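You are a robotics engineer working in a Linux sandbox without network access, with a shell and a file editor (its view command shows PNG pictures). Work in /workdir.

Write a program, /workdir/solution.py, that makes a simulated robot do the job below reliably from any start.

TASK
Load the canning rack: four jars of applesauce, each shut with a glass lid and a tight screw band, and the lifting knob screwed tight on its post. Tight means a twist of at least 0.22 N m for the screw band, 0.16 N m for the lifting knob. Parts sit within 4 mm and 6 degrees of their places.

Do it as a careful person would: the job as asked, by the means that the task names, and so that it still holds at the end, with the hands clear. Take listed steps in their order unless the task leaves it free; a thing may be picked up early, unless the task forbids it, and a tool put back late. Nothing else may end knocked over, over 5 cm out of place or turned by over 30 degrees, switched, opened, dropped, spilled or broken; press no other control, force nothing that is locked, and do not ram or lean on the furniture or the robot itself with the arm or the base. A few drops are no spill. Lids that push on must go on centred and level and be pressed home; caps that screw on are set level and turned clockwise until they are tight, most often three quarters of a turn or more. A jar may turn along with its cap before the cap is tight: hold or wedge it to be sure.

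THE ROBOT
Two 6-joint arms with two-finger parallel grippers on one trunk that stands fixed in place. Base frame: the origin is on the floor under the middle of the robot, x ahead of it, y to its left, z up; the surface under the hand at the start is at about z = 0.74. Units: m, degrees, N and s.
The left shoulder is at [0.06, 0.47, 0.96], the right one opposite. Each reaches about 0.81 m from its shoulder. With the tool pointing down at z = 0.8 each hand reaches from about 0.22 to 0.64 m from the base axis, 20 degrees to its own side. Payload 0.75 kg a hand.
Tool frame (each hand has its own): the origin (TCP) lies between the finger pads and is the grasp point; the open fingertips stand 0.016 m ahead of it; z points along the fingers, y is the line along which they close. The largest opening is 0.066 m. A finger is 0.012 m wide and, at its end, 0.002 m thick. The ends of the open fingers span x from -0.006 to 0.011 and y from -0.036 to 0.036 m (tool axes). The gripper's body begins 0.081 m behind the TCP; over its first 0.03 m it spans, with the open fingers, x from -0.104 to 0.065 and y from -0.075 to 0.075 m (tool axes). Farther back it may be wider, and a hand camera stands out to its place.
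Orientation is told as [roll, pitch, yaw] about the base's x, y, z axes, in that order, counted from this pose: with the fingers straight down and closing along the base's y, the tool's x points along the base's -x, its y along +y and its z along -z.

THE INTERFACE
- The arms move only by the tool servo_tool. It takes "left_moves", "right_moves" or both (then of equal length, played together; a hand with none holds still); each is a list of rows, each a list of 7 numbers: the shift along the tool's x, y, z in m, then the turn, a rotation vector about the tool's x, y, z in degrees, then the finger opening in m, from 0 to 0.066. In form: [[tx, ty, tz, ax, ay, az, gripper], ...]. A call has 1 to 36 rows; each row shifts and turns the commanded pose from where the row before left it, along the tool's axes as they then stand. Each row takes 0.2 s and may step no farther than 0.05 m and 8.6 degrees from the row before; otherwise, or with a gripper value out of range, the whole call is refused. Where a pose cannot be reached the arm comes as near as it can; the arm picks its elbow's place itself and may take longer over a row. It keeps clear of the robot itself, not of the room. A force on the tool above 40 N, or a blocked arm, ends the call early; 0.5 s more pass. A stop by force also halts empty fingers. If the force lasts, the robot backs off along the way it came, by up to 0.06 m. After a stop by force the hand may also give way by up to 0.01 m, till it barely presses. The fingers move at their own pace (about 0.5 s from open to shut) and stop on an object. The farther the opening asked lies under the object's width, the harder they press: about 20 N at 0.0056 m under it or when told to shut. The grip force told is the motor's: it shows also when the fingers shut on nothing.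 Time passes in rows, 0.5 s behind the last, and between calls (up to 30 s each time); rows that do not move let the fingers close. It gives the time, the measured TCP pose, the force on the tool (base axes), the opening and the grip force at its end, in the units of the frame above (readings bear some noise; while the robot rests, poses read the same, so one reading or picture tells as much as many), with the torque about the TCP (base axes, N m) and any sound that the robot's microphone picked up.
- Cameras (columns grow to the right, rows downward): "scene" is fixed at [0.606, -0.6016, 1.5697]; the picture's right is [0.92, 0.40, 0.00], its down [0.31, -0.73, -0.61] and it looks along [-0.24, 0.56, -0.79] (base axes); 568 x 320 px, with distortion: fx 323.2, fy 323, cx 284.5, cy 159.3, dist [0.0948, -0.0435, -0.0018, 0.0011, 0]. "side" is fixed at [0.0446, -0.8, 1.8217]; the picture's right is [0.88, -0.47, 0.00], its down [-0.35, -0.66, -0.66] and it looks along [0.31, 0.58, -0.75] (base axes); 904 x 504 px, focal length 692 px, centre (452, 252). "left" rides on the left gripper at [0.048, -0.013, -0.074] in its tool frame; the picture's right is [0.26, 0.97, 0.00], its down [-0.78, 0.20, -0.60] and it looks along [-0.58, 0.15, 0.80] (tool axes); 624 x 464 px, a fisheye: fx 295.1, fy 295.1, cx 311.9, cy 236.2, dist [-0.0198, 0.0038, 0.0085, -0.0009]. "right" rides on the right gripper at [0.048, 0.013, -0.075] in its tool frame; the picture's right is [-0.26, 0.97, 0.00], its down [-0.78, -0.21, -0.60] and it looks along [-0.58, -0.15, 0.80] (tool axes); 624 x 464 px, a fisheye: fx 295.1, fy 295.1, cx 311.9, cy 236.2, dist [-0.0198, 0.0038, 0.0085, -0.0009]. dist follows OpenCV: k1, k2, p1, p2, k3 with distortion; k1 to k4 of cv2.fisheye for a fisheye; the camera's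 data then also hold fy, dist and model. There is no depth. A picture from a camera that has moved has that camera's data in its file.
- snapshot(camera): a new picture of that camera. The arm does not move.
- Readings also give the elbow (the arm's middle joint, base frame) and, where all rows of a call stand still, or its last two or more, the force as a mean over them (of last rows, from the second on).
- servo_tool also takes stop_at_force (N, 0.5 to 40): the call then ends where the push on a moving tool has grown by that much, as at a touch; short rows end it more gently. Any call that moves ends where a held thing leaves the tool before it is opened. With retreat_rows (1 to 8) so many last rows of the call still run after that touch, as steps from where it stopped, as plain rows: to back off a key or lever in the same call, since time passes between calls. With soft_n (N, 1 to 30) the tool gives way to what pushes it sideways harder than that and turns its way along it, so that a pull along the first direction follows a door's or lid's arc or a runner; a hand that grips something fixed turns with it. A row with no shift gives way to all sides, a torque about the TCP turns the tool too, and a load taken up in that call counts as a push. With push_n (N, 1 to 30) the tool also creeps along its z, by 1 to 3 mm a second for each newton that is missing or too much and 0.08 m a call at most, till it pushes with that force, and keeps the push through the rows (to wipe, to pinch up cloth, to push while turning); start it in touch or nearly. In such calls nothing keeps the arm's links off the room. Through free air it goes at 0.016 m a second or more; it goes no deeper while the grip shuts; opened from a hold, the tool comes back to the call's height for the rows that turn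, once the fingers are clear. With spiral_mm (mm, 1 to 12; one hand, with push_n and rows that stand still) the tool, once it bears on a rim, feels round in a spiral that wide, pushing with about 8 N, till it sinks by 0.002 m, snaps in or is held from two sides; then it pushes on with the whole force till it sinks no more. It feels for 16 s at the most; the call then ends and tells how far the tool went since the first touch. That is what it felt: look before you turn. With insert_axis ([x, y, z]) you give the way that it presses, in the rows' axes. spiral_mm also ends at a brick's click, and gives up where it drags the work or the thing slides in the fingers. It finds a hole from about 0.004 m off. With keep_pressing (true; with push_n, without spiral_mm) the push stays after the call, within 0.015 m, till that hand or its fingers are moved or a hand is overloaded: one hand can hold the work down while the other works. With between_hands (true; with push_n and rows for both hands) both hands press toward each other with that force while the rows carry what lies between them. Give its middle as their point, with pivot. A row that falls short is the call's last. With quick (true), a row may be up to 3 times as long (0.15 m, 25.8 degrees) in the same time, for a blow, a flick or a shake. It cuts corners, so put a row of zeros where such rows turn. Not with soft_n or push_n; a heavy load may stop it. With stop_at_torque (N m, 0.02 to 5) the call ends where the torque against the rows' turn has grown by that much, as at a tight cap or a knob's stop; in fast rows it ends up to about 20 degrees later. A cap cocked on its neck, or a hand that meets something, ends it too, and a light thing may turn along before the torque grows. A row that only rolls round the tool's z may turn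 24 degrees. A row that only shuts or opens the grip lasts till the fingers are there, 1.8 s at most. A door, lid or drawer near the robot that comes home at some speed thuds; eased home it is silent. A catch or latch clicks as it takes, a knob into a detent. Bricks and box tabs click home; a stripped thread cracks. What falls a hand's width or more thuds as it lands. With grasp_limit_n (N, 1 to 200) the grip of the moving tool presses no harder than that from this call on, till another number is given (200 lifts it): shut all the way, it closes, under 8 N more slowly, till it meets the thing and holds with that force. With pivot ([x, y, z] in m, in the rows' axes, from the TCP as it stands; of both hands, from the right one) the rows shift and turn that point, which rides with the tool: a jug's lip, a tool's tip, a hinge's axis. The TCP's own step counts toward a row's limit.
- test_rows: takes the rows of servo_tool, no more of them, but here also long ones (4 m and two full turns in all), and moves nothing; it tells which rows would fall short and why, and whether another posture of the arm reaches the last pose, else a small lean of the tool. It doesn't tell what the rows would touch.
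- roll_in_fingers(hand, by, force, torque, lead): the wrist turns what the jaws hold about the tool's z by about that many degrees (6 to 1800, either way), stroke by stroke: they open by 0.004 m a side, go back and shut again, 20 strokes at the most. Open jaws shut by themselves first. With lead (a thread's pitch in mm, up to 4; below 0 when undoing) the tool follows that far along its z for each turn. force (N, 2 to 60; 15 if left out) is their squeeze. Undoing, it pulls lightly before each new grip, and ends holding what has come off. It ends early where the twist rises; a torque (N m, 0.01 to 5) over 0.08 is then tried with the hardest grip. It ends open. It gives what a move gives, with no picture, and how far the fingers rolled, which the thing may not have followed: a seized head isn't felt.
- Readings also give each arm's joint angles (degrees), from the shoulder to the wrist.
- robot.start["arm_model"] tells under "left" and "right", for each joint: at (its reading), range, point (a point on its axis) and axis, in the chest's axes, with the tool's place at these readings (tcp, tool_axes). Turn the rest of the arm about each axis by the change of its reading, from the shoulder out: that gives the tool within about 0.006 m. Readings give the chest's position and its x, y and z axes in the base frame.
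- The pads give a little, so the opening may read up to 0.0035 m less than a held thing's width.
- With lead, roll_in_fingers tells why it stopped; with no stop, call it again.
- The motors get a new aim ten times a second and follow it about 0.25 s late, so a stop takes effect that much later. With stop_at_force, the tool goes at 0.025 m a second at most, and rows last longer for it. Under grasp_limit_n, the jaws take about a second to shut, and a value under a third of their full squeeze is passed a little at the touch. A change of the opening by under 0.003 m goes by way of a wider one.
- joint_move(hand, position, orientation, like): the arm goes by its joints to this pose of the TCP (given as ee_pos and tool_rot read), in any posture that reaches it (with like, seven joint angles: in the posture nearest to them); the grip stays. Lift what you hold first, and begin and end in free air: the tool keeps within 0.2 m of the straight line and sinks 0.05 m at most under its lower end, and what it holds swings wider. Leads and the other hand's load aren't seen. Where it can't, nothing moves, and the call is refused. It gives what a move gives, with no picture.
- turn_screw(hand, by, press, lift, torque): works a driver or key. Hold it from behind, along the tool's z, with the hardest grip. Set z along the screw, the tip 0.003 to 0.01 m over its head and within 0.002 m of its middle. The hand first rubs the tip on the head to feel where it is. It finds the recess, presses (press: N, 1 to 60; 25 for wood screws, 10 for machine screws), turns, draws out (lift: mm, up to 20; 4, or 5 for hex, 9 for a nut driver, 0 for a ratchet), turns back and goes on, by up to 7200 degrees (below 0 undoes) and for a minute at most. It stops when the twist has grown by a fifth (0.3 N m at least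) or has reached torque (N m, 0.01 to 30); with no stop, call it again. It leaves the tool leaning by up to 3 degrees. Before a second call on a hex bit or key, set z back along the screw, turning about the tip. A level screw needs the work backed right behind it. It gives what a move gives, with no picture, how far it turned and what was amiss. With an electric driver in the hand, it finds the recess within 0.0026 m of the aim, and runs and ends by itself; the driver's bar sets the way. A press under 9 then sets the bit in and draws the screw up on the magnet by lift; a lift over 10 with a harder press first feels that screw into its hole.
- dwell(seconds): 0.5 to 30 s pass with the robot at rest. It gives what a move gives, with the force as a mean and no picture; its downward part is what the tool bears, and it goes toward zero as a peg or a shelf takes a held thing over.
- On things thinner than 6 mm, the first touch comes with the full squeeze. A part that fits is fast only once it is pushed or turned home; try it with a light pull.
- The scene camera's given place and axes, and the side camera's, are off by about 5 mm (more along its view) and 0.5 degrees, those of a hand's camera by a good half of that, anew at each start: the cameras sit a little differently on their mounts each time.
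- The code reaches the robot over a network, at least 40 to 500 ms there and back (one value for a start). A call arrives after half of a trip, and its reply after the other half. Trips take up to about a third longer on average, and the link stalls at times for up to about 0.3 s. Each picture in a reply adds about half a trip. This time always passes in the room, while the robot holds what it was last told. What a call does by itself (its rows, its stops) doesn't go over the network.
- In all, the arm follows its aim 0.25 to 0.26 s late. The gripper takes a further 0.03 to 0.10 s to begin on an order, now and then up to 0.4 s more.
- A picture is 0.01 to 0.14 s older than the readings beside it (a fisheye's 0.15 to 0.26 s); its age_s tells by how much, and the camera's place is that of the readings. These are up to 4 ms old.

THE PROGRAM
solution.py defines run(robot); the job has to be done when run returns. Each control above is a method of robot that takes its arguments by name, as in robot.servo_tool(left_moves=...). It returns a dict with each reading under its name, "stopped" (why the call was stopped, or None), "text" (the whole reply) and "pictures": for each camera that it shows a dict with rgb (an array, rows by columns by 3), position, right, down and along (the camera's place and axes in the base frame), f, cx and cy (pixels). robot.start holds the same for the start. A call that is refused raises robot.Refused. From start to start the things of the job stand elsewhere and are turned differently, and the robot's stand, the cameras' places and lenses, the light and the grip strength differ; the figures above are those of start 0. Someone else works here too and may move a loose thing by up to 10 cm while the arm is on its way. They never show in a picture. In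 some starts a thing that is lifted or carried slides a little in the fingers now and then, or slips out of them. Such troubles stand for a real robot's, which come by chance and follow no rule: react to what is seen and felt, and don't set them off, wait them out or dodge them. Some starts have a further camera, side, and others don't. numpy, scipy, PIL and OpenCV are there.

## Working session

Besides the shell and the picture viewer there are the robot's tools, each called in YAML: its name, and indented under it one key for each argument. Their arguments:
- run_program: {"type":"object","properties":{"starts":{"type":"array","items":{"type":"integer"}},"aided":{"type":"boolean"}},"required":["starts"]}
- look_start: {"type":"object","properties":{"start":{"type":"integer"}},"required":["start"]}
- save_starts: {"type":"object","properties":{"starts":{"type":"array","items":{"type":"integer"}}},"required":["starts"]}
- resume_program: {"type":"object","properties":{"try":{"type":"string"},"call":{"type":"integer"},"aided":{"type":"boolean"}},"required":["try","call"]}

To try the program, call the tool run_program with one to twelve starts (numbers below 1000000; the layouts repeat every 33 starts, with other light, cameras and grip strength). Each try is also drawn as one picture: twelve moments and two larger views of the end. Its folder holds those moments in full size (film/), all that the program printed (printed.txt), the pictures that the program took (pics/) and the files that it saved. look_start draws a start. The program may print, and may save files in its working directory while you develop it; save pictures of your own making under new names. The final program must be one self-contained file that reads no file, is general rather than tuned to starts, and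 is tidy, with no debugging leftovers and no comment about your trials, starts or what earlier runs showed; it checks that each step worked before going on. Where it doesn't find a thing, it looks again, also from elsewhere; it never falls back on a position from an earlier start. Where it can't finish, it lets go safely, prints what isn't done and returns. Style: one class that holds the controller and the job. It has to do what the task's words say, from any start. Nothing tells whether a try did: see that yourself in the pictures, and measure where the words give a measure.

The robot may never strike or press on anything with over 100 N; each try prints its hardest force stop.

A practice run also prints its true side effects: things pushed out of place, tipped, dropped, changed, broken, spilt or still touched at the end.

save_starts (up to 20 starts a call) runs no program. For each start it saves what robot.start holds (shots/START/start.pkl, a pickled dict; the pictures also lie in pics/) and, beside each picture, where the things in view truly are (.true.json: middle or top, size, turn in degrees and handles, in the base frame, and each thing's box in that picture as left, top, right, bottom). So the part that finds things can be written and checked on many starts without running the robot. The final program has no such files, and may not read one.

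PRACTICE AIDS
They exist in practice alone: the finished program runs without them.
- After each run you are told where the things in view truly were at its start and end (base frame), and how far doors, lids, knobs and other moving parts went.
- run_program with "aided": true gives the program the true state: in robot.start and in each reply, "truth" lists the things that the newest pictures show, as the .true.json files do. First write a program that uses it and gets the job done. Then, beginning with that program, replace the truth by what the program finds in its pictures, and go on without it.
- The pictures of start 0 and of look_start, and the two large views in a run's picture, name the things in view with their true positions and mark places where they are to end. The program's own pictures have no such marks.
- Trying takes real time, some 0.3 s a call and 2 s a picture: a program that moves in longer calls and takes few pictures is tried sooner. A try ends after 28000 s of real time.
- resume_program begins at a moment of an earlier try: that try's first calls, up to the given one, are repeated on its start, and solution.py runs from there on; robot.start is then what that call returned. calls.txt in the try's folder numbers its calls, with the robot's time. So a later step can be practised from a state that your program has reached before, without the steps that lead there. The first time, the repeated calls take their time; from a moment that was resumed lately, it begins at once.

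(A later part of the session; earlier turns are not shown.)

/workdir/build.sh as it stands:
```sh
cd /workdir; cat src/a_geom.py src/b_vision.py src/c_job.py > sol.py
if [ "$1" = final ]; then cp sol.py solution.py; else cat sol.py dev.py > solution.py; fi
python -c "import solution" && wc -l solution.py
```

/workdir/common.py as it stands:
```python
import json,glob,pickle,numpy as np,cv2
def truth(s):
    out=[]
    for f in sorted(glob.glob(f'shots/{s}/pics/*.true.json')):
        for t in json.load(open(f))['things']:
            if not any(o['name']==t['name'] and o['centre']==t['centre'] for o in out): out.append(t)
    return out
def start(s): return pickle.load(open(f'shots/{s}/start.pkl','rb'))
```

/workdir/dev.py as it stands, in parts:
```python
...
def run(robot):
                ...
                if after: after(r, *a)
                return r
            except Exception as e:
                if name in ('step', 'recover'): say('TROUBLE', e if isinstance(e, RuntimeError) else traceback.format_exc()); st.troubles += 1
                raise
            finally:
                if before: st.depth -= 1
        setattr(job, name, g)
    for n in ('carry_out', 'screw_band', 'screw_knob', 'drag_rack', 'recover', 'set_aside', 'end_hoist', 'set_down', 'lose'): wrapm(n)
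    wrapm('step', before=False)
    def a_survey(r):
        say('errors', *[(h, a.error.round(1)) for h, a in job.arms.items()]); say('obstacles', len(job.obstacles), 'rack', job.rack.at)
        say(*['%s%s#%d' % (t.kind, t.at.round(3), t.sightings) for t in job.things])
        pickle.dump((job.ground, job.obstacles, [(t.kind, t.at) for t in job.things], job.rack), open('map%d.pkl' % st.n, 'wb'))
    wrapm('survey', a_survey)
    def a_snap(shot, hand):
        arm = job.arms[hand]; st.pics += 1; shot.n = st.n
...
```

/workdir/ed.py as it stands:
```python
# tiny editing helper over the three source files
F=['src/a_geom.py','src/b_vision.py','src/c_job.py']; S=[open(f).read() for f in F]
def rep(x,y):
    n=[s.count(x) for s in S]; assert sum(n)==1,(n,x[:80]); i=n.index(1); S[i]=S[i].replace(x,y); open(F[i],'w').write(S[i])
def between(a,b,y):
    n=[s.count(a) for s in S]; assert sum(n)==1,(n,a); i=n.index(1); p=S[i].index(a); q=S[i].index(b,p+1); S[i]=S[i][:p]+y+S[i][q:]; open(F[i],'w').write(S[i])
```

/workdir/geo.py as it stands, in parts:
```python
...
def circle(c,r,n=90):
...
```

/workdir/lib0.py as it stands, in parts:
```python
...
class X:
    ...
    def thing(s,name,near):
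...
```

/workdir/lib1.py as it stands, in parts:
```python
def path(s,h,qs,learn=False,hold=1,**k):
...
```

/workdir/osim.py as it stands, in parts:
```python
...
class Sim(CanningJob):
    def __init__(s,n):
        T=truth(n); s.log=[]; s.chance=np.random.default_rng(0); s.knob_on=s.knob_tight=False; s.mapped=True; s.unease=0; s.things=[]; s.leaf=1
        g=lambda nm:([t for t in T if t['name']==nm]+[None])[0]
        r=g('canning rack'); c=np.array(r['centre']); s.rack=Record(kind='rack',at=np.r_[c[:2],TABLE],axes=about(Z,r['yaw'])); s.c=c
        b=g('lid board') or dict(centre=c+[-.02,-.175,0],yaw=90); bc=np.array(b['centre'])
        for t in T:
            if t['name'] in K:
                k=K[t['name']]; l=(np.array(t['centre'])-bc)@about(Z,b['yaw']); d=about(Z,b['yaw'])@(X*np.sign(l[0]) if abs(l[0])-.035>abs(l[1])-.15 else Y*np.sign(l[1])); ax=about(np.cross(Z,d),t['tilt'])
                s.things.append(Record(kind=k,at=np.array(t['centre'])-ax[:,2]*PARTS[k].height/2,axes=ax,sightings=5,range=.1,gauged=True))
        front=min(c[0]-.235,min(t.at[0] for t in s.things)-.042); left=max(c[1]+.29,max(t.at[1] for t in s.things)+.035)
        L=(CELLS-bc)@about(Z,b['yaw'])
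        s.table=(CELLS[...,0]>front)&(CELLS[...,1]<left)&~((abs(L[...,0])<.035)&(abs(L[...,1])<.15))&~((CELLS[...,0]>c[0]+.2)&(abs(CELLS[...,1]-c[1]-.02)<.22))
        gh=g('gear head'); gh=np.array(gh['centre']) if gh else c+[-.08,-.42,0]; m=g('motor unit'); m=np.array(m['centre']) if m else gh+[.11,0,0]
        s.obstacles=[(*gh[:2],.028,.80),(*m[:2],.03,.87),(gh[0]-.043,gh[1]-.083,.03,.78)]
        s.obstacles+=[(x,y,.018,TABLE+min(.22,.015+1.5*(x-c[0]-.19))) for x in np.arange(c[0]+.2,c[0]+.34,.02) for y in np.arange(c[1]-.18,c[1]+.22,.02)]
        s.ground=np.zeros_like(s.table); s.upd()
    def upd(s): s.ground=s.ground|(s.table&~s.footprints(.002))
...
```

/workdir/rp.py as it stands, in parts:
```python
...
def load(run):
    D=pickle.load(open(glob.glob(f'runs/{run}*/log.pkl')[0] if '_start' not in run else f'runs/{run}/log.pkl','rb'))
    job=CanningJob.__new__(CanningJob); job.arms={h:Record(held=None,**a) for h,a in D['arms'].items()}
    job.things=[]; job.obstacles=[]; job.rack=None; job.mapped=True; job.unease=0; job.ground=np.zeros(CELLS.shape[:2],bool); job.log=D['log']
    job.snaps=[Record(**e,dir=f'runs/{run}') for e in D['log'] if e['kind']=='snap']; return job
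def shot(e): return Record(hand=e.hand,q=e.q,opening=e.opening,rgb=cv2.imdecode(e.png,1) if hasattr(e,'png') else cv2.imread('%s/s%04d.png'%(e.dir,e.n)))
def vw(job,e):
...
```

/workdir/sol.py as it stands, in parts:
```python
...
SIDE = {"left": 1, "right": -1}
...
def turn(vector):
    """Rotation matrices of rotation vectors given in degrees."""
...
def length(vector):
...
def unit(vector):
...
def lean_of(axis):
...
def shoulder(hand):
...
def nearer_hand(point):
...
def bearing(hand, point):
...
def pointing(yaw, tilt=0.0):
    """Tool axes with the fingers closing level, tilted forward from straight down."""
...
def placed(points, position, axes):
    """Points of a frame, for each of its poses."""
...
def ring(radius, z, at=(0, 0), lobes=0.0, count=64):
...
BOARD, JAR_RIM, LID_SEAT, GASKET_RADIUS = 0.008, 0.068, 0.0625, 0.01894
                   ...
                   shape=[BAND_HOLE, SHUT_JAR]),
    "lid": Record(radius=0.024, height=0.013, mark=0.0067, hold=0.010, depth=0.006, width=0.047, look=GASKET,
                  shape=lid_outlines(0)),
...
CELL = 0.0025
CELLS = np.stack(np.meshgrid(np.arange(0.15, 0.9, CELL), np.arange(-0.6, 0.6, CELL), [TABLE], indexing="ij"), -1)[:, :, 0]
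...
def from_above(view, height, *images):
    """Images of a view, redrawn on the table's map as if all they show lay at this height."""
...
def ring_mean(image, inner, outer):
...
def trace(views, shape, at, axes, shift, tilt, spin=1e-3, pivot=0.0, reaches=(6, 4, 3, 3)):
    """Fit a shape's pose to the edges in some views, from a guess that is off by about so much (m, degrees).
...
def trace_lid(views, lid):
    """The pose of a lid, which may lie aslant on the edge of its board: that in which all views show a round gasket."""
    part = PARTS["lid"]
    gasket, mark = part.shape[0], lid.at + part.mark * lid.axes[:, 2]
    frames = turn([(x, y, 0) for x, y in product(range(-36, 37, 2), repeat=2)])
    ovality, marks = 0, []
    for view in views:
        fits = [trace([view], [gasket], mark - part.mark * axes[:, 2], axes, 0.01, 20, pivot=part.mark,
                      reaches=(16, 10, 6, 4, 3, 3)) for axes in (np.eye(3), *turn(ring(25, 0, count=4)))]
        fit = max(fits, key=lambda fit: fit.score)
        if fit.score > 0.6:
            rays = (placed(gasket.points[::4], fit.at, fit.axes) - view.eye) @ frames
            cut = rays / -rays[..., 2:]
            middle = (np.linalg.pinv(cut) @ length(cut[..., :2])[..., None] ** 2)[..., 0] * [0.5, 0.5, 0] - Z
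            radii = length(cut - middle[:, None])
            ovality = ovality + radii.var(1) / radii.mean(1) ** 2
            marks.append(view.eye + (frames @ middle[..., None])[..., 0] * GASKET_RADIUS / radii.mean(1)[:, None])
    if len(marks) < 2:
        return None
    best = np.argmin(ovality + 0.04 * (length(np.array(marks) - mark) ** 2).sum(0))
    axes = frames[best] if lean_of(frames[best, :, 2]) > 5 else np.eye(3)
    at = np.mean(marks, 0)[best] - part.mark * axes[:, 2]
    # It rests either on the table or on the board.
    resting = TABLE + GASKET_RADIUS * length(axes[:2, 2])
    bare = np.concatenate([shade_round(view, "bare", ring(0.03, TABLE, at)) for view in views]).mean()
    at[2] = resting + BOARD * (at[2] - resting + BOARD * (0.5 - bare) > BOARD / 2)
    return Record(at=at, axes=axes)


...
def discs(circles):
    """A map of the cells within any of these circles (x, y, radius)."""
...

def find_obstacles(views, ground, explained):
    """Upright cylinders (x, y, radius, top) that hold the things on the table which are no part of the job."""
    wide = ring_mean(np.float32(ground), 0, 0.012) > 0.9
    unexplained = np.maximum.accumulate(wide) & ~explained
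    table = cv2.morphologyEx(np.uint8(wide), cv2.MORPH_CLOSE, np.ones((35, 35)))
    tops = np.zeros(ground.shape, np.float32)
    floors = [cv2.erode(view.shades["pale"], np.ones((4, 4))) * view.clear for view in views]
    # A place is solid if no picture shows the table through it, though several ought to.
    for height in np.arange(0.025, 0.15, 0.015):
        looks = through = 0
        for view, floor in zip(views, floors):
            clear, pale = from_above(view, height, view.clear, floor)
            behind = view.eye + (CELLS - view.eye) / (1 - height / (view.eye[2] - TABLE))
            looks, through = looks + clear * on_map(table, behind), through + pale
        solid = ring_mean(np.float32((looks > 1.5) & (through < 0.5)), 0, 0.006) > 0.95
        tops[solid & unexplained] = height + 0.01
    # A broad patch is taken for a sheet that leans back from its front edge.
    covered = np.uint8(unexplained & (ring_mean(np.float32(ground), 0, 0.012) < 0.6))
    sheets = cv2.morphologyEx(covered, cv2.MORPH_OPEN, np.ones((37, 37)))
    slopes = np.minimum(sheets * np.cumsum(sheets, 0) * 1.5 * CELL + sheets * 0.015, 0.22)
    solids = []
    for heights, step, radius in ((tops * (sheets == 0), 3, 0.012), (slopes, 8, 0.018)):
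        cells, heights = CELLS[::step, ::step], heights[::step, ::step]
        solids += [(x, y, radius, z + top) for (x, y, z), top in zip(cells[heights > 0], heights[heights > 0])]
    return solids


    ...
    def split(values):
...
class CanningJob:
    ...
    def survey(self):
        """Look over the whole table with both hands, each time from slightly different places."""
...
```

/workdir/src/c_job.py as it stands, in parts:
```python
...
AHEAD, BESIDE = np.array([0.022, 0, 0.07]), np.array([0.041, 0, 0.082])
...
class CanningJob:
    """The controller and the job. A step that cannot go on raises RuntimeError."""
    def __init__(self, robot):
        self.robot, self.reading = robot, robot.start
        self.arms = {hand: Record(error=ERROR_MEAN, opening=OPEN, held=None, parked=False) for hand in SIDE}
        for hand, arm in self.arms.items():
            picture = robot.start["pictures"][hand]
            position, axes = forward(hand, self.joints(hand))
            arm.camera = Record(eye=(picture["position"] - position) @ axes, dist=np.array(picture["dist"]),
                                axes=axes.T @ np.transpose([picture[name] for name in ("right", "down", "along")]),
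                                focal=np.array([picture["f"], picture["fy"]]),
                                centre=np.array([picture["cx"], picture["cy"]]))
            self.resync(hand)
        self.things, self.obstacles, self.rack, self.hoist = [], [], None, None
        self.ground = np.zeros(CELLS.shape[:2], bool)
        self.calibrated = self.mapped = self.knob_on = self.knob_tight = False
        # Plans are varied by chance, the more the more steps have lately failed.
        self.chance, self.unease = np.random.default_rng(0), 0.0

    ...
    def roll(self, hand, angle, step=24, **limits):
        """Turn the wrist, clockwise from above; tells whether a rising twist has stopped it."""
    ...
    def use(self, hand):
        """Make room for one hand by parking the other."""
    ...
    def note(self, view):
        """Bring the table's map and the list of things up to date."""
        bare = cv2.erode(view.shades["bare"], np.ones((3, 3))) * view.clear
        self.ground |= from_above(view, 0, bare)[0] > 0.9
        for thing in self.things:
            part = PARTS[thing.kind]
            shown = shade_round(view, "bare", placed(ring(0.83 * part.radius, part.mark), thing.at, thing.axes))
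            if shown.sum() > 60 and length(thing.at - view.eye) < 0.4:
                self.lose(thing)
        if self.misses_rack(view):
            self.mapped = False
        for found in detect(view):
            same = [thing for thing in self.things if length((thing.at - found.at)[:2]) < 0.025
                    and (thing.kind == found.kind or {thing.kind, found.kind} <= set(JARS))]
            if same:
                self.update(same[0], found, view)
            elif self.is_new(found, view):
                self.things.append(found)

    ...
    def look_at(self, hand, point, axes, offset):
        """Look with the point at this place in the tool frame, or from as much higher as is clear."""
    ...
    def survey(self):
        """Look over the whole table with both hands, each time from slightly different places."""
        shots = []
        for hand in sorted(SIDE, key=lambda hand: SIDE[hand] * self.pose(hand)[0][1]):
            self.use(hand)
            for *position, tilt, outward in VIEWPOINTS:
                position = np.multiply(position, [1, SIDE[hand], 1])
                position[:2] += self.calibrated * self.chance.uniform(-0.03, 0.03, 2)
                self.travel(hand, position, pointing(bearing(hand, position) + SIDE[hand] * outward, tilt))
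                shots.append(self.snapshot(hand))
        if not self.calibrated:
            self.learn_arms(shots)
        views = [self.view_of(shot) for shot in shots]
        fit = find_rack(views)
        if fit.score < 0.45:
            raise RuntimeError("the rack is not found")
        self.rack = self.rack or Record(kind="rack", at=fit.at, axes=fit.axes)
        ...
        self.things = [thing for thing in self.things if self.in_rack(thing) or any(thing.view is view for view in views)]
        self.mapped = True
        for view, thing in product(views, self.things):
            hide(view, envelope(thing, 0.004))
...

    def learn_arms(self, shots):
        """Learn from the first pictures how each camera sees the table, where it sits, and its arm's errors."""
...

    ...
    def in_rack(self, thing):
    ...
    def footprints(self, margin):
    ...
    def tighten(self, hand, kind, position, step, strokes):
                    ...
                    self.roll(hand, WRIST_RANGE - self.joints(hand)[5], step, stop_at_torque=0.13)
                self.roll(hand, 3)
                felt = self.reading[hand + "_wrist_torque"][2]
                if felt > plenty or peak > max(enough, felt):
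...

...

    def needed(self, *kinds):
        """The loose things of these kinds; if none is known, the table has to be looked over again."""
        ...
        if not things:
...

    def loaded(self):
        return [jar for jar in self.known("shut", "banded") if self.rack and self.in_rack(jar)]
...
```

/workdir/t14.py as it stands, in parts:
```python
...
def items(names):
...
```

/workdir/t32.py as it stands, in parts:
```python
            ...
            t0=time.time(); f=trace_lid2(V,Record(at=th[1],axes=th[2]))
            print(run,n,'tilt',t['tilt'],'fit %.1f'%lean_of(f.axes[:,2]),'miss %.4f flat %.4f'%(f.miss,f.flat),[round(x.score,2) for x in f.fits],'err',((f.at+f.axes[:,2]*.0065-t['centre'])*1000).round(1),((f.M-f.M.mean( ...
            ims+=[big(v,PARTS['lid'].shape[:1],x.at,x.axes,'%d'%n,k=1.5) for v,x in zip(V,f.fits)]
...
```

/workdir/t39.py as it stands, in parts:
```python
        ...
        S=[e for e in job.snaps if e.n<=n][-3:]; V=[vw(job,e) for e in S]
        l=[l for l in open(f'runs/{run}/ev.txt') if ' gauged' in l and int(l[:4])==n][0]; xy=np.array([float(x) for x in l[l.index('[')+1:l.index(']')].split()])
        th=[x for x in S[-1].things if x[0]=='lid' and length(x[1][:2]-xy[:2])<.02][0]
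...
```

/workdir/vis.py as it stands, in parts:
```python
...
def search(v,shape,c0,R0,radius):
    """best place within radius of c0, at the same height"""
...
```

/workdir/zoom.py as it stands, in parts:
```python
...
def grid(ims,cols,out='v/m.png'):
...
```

View /workdir/v/m.png

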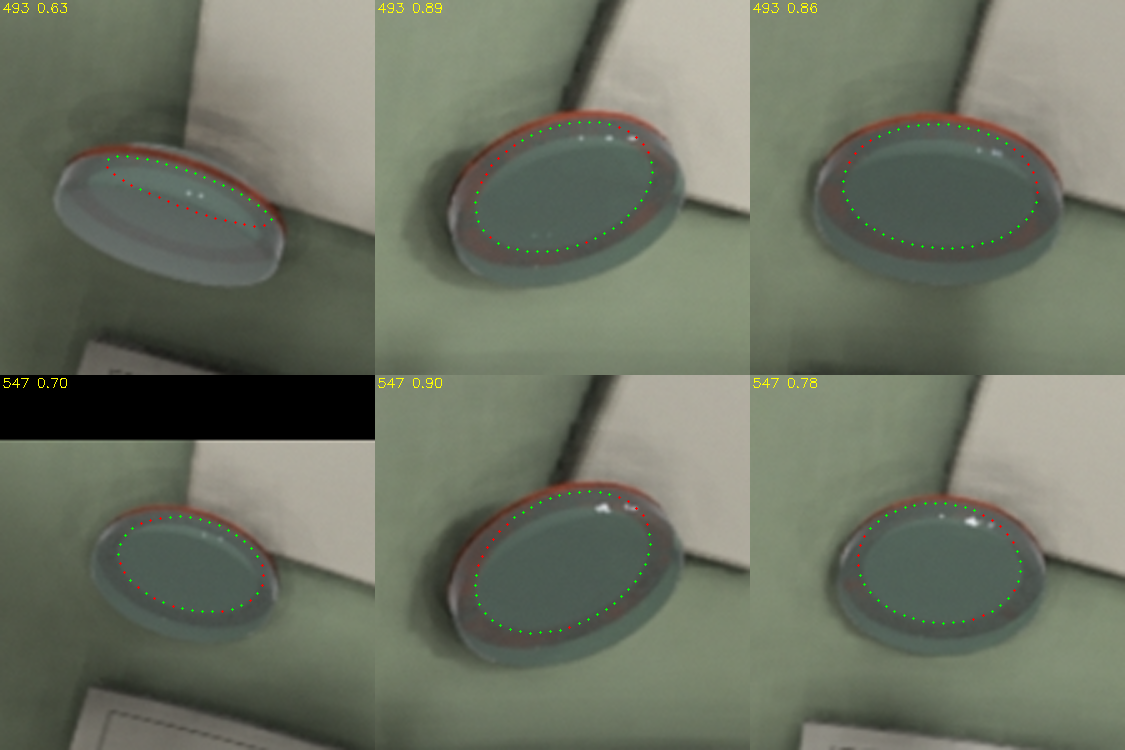

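```bash
cd /workdir; ls -l --time-style=full-iso runs/030_start7/s0004.png runs/030_start7/log.pkl runs/030_start52/s0004.png runs/030_start52/log.pkl | cut -c25-; cat > e.py <<'EOF'
from ed import *
between('''    ovality, marks = 0, []''','''    if len(marks) < 2:''','''    guesses = [(mark - part.mark * axes[:, 2], axes) for axes in (np.eye(3), *turn(ring(25, 0, count=4)))]
    fits = [max((trace([view], [gasket], *guess, 0.01, 20, pivot=part.mark, reaches=(16, 10, 6, 4, 3, 3))
                 for guess in guesses), key=lambda fit: fit.score) for view in views]
    least = max(0.6, max(fit.score for fit in fits) - 0.2)
    ovality, marks = 0, []
    for view, fit in zip(views, fits):
        if fit.score > least and unit(view.eye - fit.at) @ fit.axes[:, 2] > 0.45:
            rays = (placed(gasket.points[::4], fit.at, fit.axes) - view.eye) @ frames
            cut = rays / -rays[..., 2:]
            middle = (np.linalg.pinv(cut) @ length(cut[..., :2])[..., None] ** 2)[..., 0] * [0.5, 0.5, 0] - Z
            radii = length(cut - middle[:, None])
            ovality = ovality + radii.var(1) / radii.mean(1) ** 2
            marks.append(view.eye + (frames @ middle[..., None])[..., 0] * GASKET_RADIUS / radii.mean(1)[:, None])
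''')
rep("hold=0.010, depth=0.006,","hold=0.010, depth=0.007,")
EOF
python e.py; cat > t40.py <<'EOF'
from rp import *
import os
for run in sorted(os.listdir('runs')):
    if not any(run.startswith(a) for a in sys.argv[1:]) or not os.path.exists(f'runs/{run}/log.pkl'): continue
    job=load(run)
    for l in open(f'runs/{run}/ev.txt'):
        if ' gauged' in l:
            n=int(l[:4]); S=[e for e in job.snaps if e.n<=n][-3:]; xy=np.array([float(x) for x in l[l.index('[')+1:l.index(']')].split()])
            V=[vw(job,e) for e in S]; th=[x for x in S[-1].things if x[0]=='lid' and length(x[1][:2]-xy[:2])<.02][0]
            t=min([t for t in S[-1].truth if 'glass' in t['name']],key=lambda t:length(np.array(t['centre'][:2])-xy[:2]))
            f=trace_lid(V,Record(at=th[1],axes=th[2]))
            print(run,n,'tilt',t['tilt'],f and ('fit %.1f'%lean_of(f.axes[:,2]),((f.at+f.axes[:,2]*.0065-t['centre'])*1000).round(1)))
EOF
python t40.py 029 030; for r in 030_start7 030_start52; do echo == $r; grep "lower\|down\|roll r 3 \|catches" runs/$r/ev.txt | awk '{$2="";print}' | cut -c1-75 | grep -v "roll r 3 q6 16[0-9] T -\?0.0" | paste - - ; done
```

```text
 2005638 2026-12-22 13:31:41.997732733 +0000 runs/030_start52/log.pkl
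  355592 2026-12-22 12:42:42.909864724 +0000 runs/030_start52/s0004.png
 2192692 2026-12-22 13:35:33.469722338 +0000 runs/030_start7/log.pkl
  362944 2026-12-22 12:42:42.357864749 +0000 runs/030_start7/s0004.png
029_start33 68 tilt 0 ('fit 0.0', array([-2. , -1.1,  0.5]))
029_start33 285 tilt 0 ('fit 0.0', array([-2.4, -1.5,  0.5]))
029_start33 294 tilt 27 ('fit 25.6', array([-1.4, -0.2,  0. ]))
029_start33 450 tilt 0 ('fit 0.0', array([-2.4, -1.5,  0.5]))
029_start73 73 tilt 0 ('fit 0.0', array([-0.8, -0.8,  0.5]))
029_start73 80 tilt 0 ('fit 0.0', array([ 0.2, -0.5,  0.5]))
030_start52 66 tilt 0 ('fit 0.0', array([ 2.1, -0.4,  0.5]))
030_start52 214 tilt 0 ('fit 0.0', array([ 1.1, -1.6,  0.5]))
030_start52 352 tilt 0 ('fit 0.0', array([ 2. , -0.6,  0.5]))
030_start52 493 tilt 26 ('fit 20.0', array([ 0.9,  0.2, -0.4]))
030_start52 547 tilt 19 ('fit 14.0', array([ 0.6, -0.4, -1.1]))
030_start7 67 tilt 0 ('fit 0.0', array([ 0.5, -0.6,  0.5]))
030_start7 204 tilt 0 ('fit 0.0', array([-0.8, -1. ,  0.5]))
030_start7 354 tilt 0 ('fit 0.0', array([-0.3, -1. ,  0.5]))
030_start7 544 tilt 23 ('fit 24.0', array([-0.7, -0.4,  0.6]))
== 030_start7
45  down l [-0.7 -1.1 0.1] F [-2.9, 0.4, -0.4]	54  lower l [ 0.2 -1. 1.9] F [-0.3, 1.4, -2.3]
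72  down r [ 0.1 -0.1 -0.4] F [3.8, 4.3, -0.5]	80  lower r [-0.5 -0.3 0.6] F [0.0, -0.7, 0.2]
91  down r [ 0. -0.9 -0.5] F [-3.4, -1.1, -1.5]	99  lower r [0.4 1.5 1.8] F [2.4, 2.3, 6.5]
111  down r [ 1.1 0.9 -0.9] F [1.8, 2.5, -0.6]	116  down r [-0.2 0.2 -0.2] F [-1.8, -1.9, -0.5]
132  down r [-0.2 0.4 0.6] F [0.4, 0.2, -0.9]	135  roll r 3 q6 8 T 0.25 z0.8857 F [-1.9, -2.0, 0.4] 0.0557 False
136  roll r 3 q6 11 T 0.47 z0.8856 F [2.1, 1.6, -0.6] 0.0557 False	139  lower r [-0.7 -2.1 -0.9] F [0.0, -1.8, -0.8]
159  down l [-0.8 -0.1 0.3] F [-1.6, 1.6, -1.0]	167  lower l [-0.2 0.3 0. ] F [-3.2, 3.4, -3.6]
183  down l [-0.3 -1.5 -1. ] F [-1.4, -0.1, -0.6]	191  lower l [ 1.2 -2.3 2.7] F [-0.4, -1.0, 1.3]
209  down r [-2.8 -0.7 -2.5] F [-0.9, -0.2, -0.3]	216  lower r [0.2 1.1 2.7] F [-4.4, -6.2, -0.8]
228  down r [ 0.8 -0.7 -0.3] F [-0.5, -1.4, -2.0]	240  lower r [0.8 1.2 3.9] F [-6.4, -7.1, -2.3]
252  down r [0.6 0. 2.2] F [-1.6, -2.4, -0.5]	257  down r [1.1 0.5 2.3] F [-3.9, -4.4, -1.1]
273  down r [-0. 0. 0.5] F [-2.4, -3.7, -2.7]	276  roll r 3 q6 -5 T 0.27 z0.8888 F [-3.5, -3.3, -0.2] 0.0549 False
277  roll r 3 q6 -2 T 0.46 z0.8885 F [-4.0, -4.5, 0.5] 0.0549 False	280  lower r [-0.8 -1.7 -2.8] F [6.1, 5.0, 4.8]
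298  down r [1.1 1.1 0.4] F [2.8, 2.7, 0.3]	307  lower r [0.3 1.3 3.2] F [-7.8, -3.0, -0.8]
334  down l [ 0.5 -0.4 2.3] F [-6.3, 1.8, -1.1]	341  lower l [ 1.4 -2.6 3.4] F [4.8, -8.1, 1.6]
359  down r [3.2 0.3 0.6] F [7.7, 2.7, -0.8]	370  lower r [0.6 1.1 0.8] F [-2.3, -1.8, -0.4]
381  down r [-1.1 0.8 0.5] F [-2.3, -0.5, -1.4]	388  lower r [1.1 1.2 2.3] F [-2.2, -2.2, 1.7]
405  down r [ 0.5 -0.5 -1.2] F [0.5, -0.3, 0.2]	410  down r [ 0.7 0.6 -0.9] F [2.3, 4.4, -0.4]
433  down r [0.1 0.2 1.4] F [-4.2, -6.8, -3.3]	436  roll r 3 q6 0 T 0.23 z0.8879 F [-6.1, -8.6, -0.1] 0.0547 False
437  roll r 3 q6 2 T 0.34 z0.8879 F [-3.5, -5.0, 0.4] 0.0547 False	438  roll r 3 q6 5 T 0.41 z0.8879 F [-2.6, -4.2, -0.1] 0.0547 False
442  lower r [ 1.3 -0.6 2.9] F [-0.7, -0.8, 5.1]	461  down r [-0.2 -0.2 0.5] F [-0.9, -2.0, -1.1]
470  lower r [-0. 1.6 -0.7] F [-0.3, -1.0, -2.9]	488  down l [ 2.4 -0.9 1.9] F [-2.0, 0.6, -0.7]
495  lower l [-0.2 -2. 1.9] F [1.0, -0.9, -1.4]	554  down r [ 0.9 -0.6 2.2] F [1.2, 0.9, -0.8]
563  lower r [ 0.2 -0. 0.7] F [2.1, 4.1, -1.0]	583  down r [ 0. -0.2 1.9] F [-7.3, -1.2, -0.4]
592  lower r [1.1 1.1 2.6] F [-2.1, -3.6, -1.0]	605  down r [-0.2 -0.2 -0.5] F [-1.8, -3.5, -1.1]
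610  down r [0.3 1. 2.1] F [2.9, 3.0, -0.3]	626  down r [-1.6 0.7 1.9] F [-4.2, -4.8, -2.7]
629  roll r 3 q6 -4 T 0.2 z0.8897 F [-1.3, -1.0, -0.3] 0.0551 False	630  roll r 3 q6 -2 T 0.39 z0.8897 F [1.1, 1.5, 0.1] 0.0546 False
633  lower r [ 0.7 -2.6 -0.5] F [-3.1, -3.5, 0.5]	636  roll r 3 q6 0 T 0.03 z0.8509 F [4.2, 4.9, -0.2] 0.0661 False
649  down r [-0.2 -0.6 -1.8] F [-1.4, -0.8, -0.5]	655  lower r [ 0.3 -0.5 0.4] F [-1.2, 0.0, -4.3]
670  lower r [-0.5 0.3 -0.2] F [-7.4, -5.5, -0.8]	686  down r [ 1.2 -1.1 -0.7] F [0.2, -2.2, -1.1]
697  lower r [-0.7 -0.7 -1. ] F [5.0, 3.2, -2.5]	713  down r [1.8 1.3 0.8] F [5.6, 6.8, -0.5]
721  lower r [2.4 1. 2.2] F [-0.8, 0.9, 4.1]	735  down r [-0.2 -1.2 -1. ] F [0.3, 0.0, -1.2]
744  lower r [2.4 2.9 6.7] F [-7.2, -6.2, -1.2]	752  lower r [-0.2 0. 3.4] F [-7.4, -6.0, 3.3]
755  catches False [(0.8842, 6.0), (0.8983, 1.0), (0.8976, 0.2)]	762  lower r [ 0.7 -1.1 2.2] F [-5.6, -4.6, -0.6]
765  catches True [(0.8843, -1.6), (0.8918, -14.1), (0.8844, 2.1)]	775  down r [ 0.5 0.1 -2. ] F [5.7, 5.8, 1.3]
781  down r [ 0.6 1.2 -0.5] F [-1.7, -3.0, -1.1]	787  down r [1.2 0.6 0.6] F [1.6, 0.9, -1.2]
795  down r [ 1.5 0. -1.5] F [4.6, 4.8, 0.5]	801  down r [ 0.6 0. -0.8] F [-3.0, -1.2, -1.8]
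807  down r [ 1.1 0.4 -0.9] F [5.9, 6.0, 0.5]	813  down r [ 0.8 0.5 -0. ] F [6.3, 6.3, 0.1]
816  roll r 3 q6 -37 T 0.22 z0.8794 F [-4.7, -5.7, -0.2] 0.0338 False	817  roll r 3 q6 -34 T 0.28 z0.8793 F [-3.9, -4.4, 0.1] 0.0338 False
818  roll r 3 q6 -31 T 0.26 z0.8794 F [-7.9, -8.6, -0.3] 0.0338 False	
== 030_start52
45  down l [ 0.7 -0.4 0.8] F [-0.9, 0.7, -1.5]	53  lower l [ 1.1 -1. 2. ] F [-4.0, 9.6, -1.6]
71  down r [ 0.1 -0.9 -0.2] F [-2.4, -1.7, -0.7]	79  lower r [1.1 0.9 4.5] F [-1.8, -3.0, 3.2]
86  lower r [-0.5 0.4 -0.2] F [-1.1, -3.1, -1.5]	98  down r [ 0.2 -0.6 -0.1] F [0.8, 0.0, -1.5]
105  lower r [ 0.8 -0.1 0.1] F [-1.9, -4.1, -0.9]	117  down r [-0.2 -1.1 0.6] F [-2.1, -4.3, -0.7]
122  down r [-1.2 -2.1 -2. ] F [-0.8, 0.2, -1.8]	139  down r [-0.8 -0.1 -0.7] F [1.8, 2.9, -0.6]
142  roll r 3 q6 14 T 0.26 z0.9089 F [0.7, 0.0, 0.8] 0.0558 False	143  roll r 3 q6 17 T 0.4 z0.9088 F [-1.4, -3.8, -0.4] 0.0558 False
147  lower r [ 0.4 -0.2 0.8] F [0.6, 0.9, 3.3]	169  down l [-0.8 -0.1 -0.5] F [0.4, -1.7, -1.9]
180  lower l [ 0.5 0.7 -0.5] F [-3.6, 2.9, -3.2]	194  down l [ 0.1 0.3 -0.6] F [-2.5, 0.5, -1.0]
201  lower l [-0.6 0.4 -2. ] F [1.9, -4.0, -2.6]	219  down r [-0.8 -0.6 -0.1] F [-3.7, -6.5, -1.0]
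225  lower r [0.6 0.4 0.6] F [-1.4, -2.4, -1.6]	236  down r [ 1. -0.1 1. ] F [-3.3, -2.8, -1.3]
245  lower r [0.4 0.8 0.5] F [-2.6, -4.4, 0.4]	257  down r [ 1.4 -0.7 -0.4] F [1.4, 2.5, 0.0]
262  down r [1.2 1.2 0.3] F [1.3, 2.1, -0.4]	279  down r [ 0.1 0.7 -0.4] F [-0.2, 0.7, -0.4]
283  roll r 3 q6 26 T 0.35 z0.8861 F [-0.8, -1.0, 0.6] 0.0548 False	284  roll r 3 q6 28 T 0.61 z0.8860 F [-2.6, -4.2, -0.8] 0.0549 False
287  lower r [ 0. -0.7 -0.9] F [-2.5, -4.1, 0.9]	310  down r [-0.4 -0.7 -0.4] F [-2.3, -3.1, -2.0]
317  lower r [0.1 0.2 0.1] F [-4.0, -5.7, -3.6]	333  down l [0.4 0.8 0.4] F [-4.6, 2.1, -0.7]
339  lower l [ 0.1 0.7 -2.1] F [-1.7, 2.4, -2.1]	357  down r [0.7 0.3 0.5] F [-0.2, 0.5, -1.0]
364  lower r [-0.6 -0.2 -0.3] F [-2.3, -4.3, -1.6]	376  down r [1.2 0.3 1. ] F [-1.8, -1.5, -0.4]
383  lower r [-0.6 0.4 -0.7] F [0.0, -1.0, -2.6]	398  down r [ 0.5 0.6 -2.1] F [2.1, 4.2, 0.6]
403  down r [0.2 0.1 0. ] F [1.4, 3.1, -0.6]	420  down r [1.3 0.6 0.3] F [3.4, 8.2, 2.0]
423  roll r 3 q6 10 T 0.27 z0.8874 F [0.4, 2.2, 0.1] 0.0547 False	424  roll r 3 q6 12 T 0.45 z0.8874 F [1.8, 4.2, 2.2] 0.0547 False
427  lower r [-1. -1.3 -0.7] F [-4.0, -6.6, -0.2]	449  down l [ 0.2 -1.1 0.5] F [0.6, -1.9, -0.3]
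456  lower l [ 0.8 0. -0.4] F [7.2, -4.2, -2.0]	473  down l [ 1.3 -0.3 2.3] F [7.8, -2.9, -1.9]
480  lower l [-0.5 -0.2 1.2] F [0.3, -1.5, -0.6]	498  down r [ 0.7 -0. 1. ] F [3.6, 1.8, -0.3]
552  down r [ 1.2 -0.6 1.4] F [8.9, 3.9, -1.1]	558  lower r [-1.1 -0.5 -1.6] F [-0.6, -0.3, -0.8]
572  down r [1.6 0. 1. ] F [-4.2, -1.3, -0.2]	580  lower r [0.6 0.6 0.1] F [-1.0, -1.5, -1.8]
593  down r [ 1. -0.5 0.5] F [1.7, 3.1, 0.0]	598  down r [0.9 0.4 2.3] F [-4.2, -6.1, -0.9]
615  down r [1. 1.6 2.5] F [1.5, 3.2, 0.2]	622  down r [1. 1.3 1.6] F [1.4, 2.2, -0.3]
625  roll r 3 q6 -26 T 0.31 z0.8856 F [-1.9, -4.3, 0.0] 0.0551 False	626  roll r 3 q6 -24 T 0.57 z0.8856 F [-0.6, -1.8, -0.3] 0.0552 False
629  lower r [-1.6 0.6 0.1] F [0.4, 0.6, 2.4]	648  down l [-1.3 0.7 0.1] F [-2.1, 2.8, -1.4]
655  lower l [-1.1 -0.3 -0.3] F [-4.8, 4.3, -3.8]	665  lower l [ 0.4 -0.5 0.6] F [-5.3, 5.1, -2.2]
681  down l [-0. -1.3 -0.5] F [0.4, -0.1, -1.4]	688  lower l [-0.5 0.3 1.7] F [2.4, -1.4, 3.8]
691  catches True [(0.8805, 3.1), (0.886, -14.2), (0.8808, 0.1)]	700  down l [ 0.3 -1.5 0.1] F [-1.1, -0.2, -0.8]
706  down l [ 0.5 -0.5 1.1] F [-0.6, 1.0, -0.6]	712  down l [-0.5 0.6 -0.7] F [-3.5, 3.8, -2.3]
718  down l [ 0. -0.2 1.2] F [-1.9, 2.0, -1.5]	724  down l [ 1. -0.8 1.6] F [5.3, -6.1, -0.1]
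730  down l [0. 0.6 0.2] F [-2.0, 2.8, -1.9]	736  down l [1.3 0. 2. ] F [-1.7, 1.6, -2.0]
```

```bash
cd /workdir; cat > e.py <<'EOF'
from ed import *
rep('''                self.roll(hand, 3)
''','''                self.roll(hand, 3 if felt < 0.25 else 1.5)
''')
rep('''    def learn_arms(self, shots):''','''    def search(self, kinds):
        """Look closely at the patches of the table that something unknown covers, till one of these kinds is seen."""
        table = cv2.morphologyEx(np.uint8(self.ground), cv2.MORPH_CLOSE, np.ones((41, 41))) > 0
        unknown = table & discs([(*shoulder(hand)[:2], 0.74) for hand in SIDE])
        unknown &= ~(self.ground | self.footprints(0.015) | discs(self.obstacles))
        for _ in range(8):
            cover = ring_mean(np.float32(unknown), 0, 0.024) * self.chance.uniform(0.8, 1, unknown.shape)
            if self.loose(kinds) or cover.max() < 0.3:
                return
            point = CELLS.reshape(-1, 3)[cover.argmax()]
            hand = nearer_hand(point)
            self.use(hand)
            self.look_at(hand, point, pointing(bearing(hand, point) + self.chance.uniform(-40, 40)), AHEAD + Z * 0.04)
            unknown &= ~discs([(*point[:2], 0.06)])

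    def learn_arms(self, shots):''')
between('    def needed(self, *kinds):','    def loaded(self):','''    def loose(self, kinds):
        """The things of these kinds outside the rack: the sure ones, or else those that were only glimpsed."""
        things = [thing for thing in self.things if thing.kind in kinds and not self.in_rack(thing)]
        return list(filter(is_sure, things)) or things

    def needed(self, *kinds):
        """The loose things of these kinds. If a search finds none, the whole table has to be looked over again."""
        if not self.loose(kinds):
            self.search(kinds)
        if not self.loose(kinds):
            self.mapped = False
            raise RuntimeError(f"no {kinds[0]} is in sight")
        return self.loose(kinds)

''')
s=open('dev.py').read().replace("'set_down', 'lose')","'set_down', 'lose', 'search')"); open('dev.py','w').write(s)
EOF
python e.py; sh build.sh; cat > t41.py <<'EOF'
from rp import *
ims=[]
for f in sys.argv[1:]:
    ground,obs,things,rack=pickle.load(open(f,'rb'))
    j=CanningJob.__new__(CanningJob); j.ground=ground; j.obstacles=obs; j.rack=rack; j.things=[Record(kind=k,at=a,sightings=3,range=.1,axes=np.eye(3)) for k,a in things]; j.chance=np.random.default_rng(0)
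    im=np.dstack([np.uint8(discs(obs))*200,np.uint8(ground)*120,np.uint8(j.footprints(0))*200]).copy()
    j.use=lambda h:0
    def la(h,p,*a):
        cv2.circle(im,tuple(((p-CELLS[0,0])[1::-1]/CELL).astype(int).tolist()),6,(255,255,255),1); print(h,p)
    j.look_at=la; j.search(('none',)); ims.append(im[::-1,::-1].copy())
grid(ims,3)
EOF
python t41.py runs/030_start7/map36.pkl runs/030_start7/map537.pkl runs/030_start52/map36.pkl
```

```text
1760 solution.py
right [ 0.45 -0.22  0.74]
right [ 0.5425 -0.215   0.74  ]
right [ 0.67  -0.225  0.74 ]
right [ 0.685 -0.53   0.74 ]
right [ 0.5625 -0.59    0.74  ]
right [ 0.455  -0.5575  0.74  ]
right [ 0.53   -0.2225  0.74  ]
left [0.76 0.33 0.74]
left [0.5425 0.455  0.74  ]
left [0.64 0.46 0.74]
right [ 0.44 -0.23  0.74]
right [ 0.7825 -0.5075  0.74  ]
left [0.665 0.295 0.74 ]
left [0.68   0.3825 0.74  ]
right [ 0.495 -0.125  0.74 ]
right [ 0.575  -0.1025  0.74  ]
right [ 0.3875 -0.0925  0.74  ]
right [ 0.5825 -0.4325  0.74  ]
```

View /workdir/v/m.png

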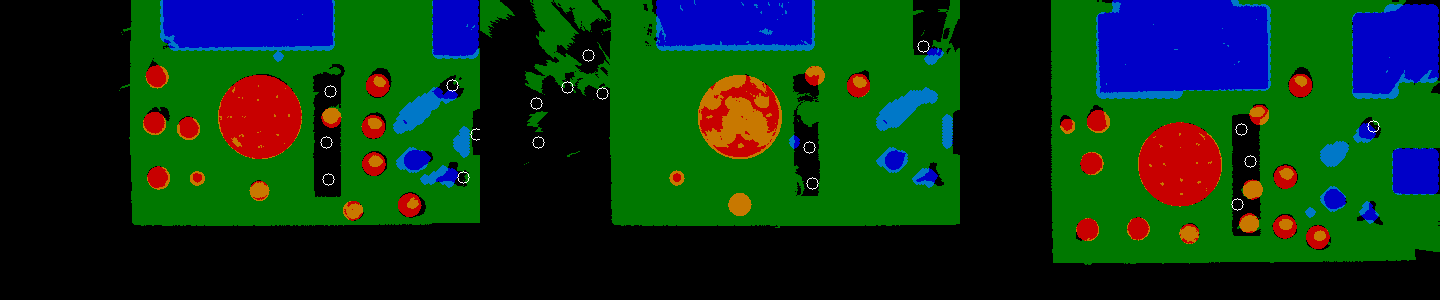

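```bash
cd /workdir; python - <<'EOF'
from common import truth
import collections, numpy as np
D=collections.defaultdict(list)
for s in range(33):
    for t in truth(s): D[t['name']].append([*t['centre'],*(t.get('size') or [0,0,0])][:6])
for k,v in D.items():
    try: v=np.array(v); print(k,len(v),v.min(0).round(3),v.max(0).round(3))
    except Exception as e: print(k,len(v),v[0])
print(truth(7)[-1])
EOF
cat > e.py <<'EOF'
from ed import *
rep('''def find_obstacles(''','''def table_outline(ground):
    """A map of the cells within the outline of the largest patch of bare table."""
    _, labels, sizes, _ = cv2.connectedComponentsWithStats(cv2.morphologyEx(np.uint8(ground), cv2.MORPH_OPEN, np.ones((5, 5))))
    corners = cv2.convexHull(cv2.findNonZero(np.uint8(labels == 1 + sizes[1:, cv2.CC_STAT_AREA].argmax())))
    return cv2.fillConvexPoly(np.zeros(ground.shape, np.uint8), corners, 1) > 0


def find_obstacles(''')
rep('''        self.ground = np.zeros(CELLS.shape[:2], bool)
''','''        # The cells that have been seen bare, and those that may belong to the table at all.
        self.ground, self.extent = np.zeros(CELLS.shape[:2], bool), np.ones(CELLS.shape[:2], bool)
''')
rep("self.ground |= from_above(view, 0, bare)[0] > 0.9","self.ground |= (from_above(view, 0, bare)[0] > 0.9) & self.extent")
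rep('''        self.mapped = True
''','''        self.extent, self.mapped = table_outline(self.ground | self.footprints(0.005)), True
        self.ground &= self.extent
''')
rep('''        table = cv2.morphologyEx(np.uint8(self.ground), cv2.MORPH_CLOSE, np.ones((41, 41))) > 0
        unknown = table & discs([(*shoulder(hand)[:2], 0.74) for hand in SIDE])
''','''        unknown = self.extent & discs([(*shoulder(hand)[:2], 0.74) for hand in SIDE]) & (abs(CELLS[..., 1]) < 0.45)
''')
EOF
python e.py; sed -i 's/j.ground=ground;/j.ground=ground; j.extent=None;/; s/^    j.use=lambda h:0/    j.use=lambda h:0; j.extent=table_outline(ground|j.footprints(.005)); im[~j.extent]\/\/=3/' t41.py; sed -i 's/job.mapped=True;/job.mapped=True; job.extent=np.ones(CELLS.shape[:2],bool);/' rp.py; python t41.py runs/030_start7/map36.pkl runs/030_start7/map537.pkl runs/029*/map36.pkl runs/028*/map36.pkl | wc -l; python - <<'EOF'
import cv2
im=cv2.imread('/workdir/v/m.png'); cv2.imwrite('/workdir/v/m.png',cv2.resize(im,None,fx=.7,fy=.7,interpolation=cv2.INTER_AREA))
EOF
```

```text
canning rack 33 [ 0.451 -0.089  0.798  0.208  0.208  0.117] [0.606 0.116 0.798 0.208 0.208 0.117]
preserving jar 132 [ 0.29  -0.01   0.774  0.056  0.056  0.068] [0.706 0.399 0.774 0.056 0.056 0.068]
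glass lid 132 [ 0.271 -0.439  0.746  0.048  0.048  0.013] [0.755 0.095 0.754 0.048 0.048 0.013]
screw band 132 [ 0.282 -0.426  0.75   0.057  0.057  0.021] [0.761 0.144 0.75  0.057 0.057 0.021]
lifting knob 33 [ 0.28  -0.134  0.757  0.036  0.036  0.034] [0.652 0.328 0.757 0.036 0.036 0.034]
lid board 21 [ 0.404 -0.267  0.744  0.07   0.3    0.008] [ 0.558 -0.067  0.744  0.07   0.3    0.008]
gear head 31 [ 0.398 -0.485  0.766  0.044  0.044  0.052] [ 0.498 -0.285  0.766  0.044  0.044  0.052]
motor unit 14 [ 0.508 -0.43   0.8    0.048  0.048  0.12 ] [ 0.558 -0.28   0.8    0.048  0.048  0.12 ]
{'name': 'lid board', 'centre': [0.558, -0.217, 0.744], 'size': [0.07, 0.3, 0.008], 'yaw': 90.0, 'tilt': 0, 'foot_top_z': [0.74, 0.748], 'box': [83, 108, 139, 180]}
53
```

View /workdir/v/m.png

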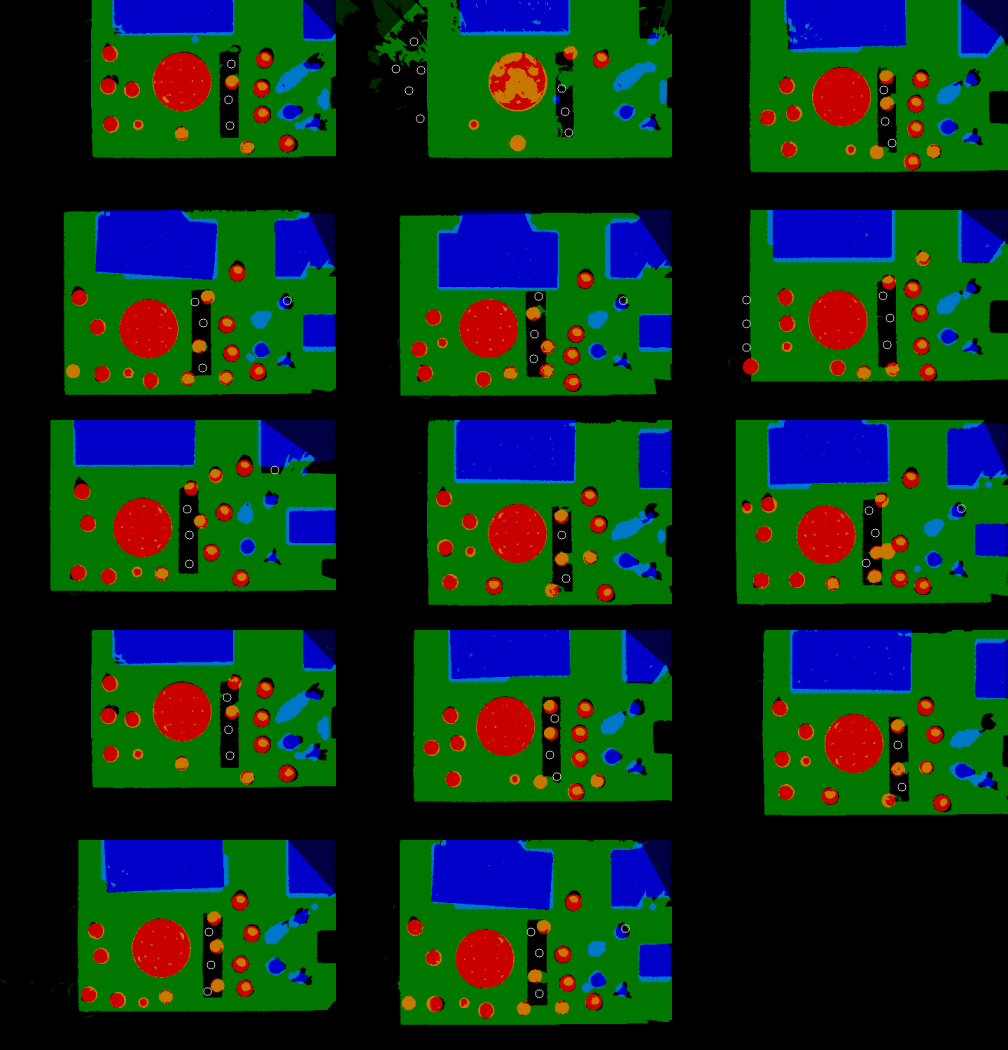

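```bash
cd /workdir; sed -i 's/s.ground=np.zeros_like(s.table);/s.ground=np.zeros_like(s.table); s.extent=s.table;/' osim.py; sh build.sh; python -m pyflakes sol.py 2>&1 | head; python - <<'EOF'
# offline: replay a real first survey through the new code
import sys; sys.path.insert(0,'/workdir')
from rp import *
j=load('030_start7'); S=[shot(e) for e in j.snaps[:16]]; j.calibrated=True; j.chance=np.random.default_rng(0)
it=iter(S); j.use=lambda h:0; j.travel=lambda *a:0; j.snapshot=lambda h:next(it); j.pose=lambda h:(np.zeros(3),np.eye(3))
j.survey(); print(j.mapped,j.extent.sum(),j.ground.sum(),len(j.things),len(j.obstacles))
EOF
```

```text
1768 solution.py
python3.13: No module named pyflakes
True 77624 54625 12 299
```

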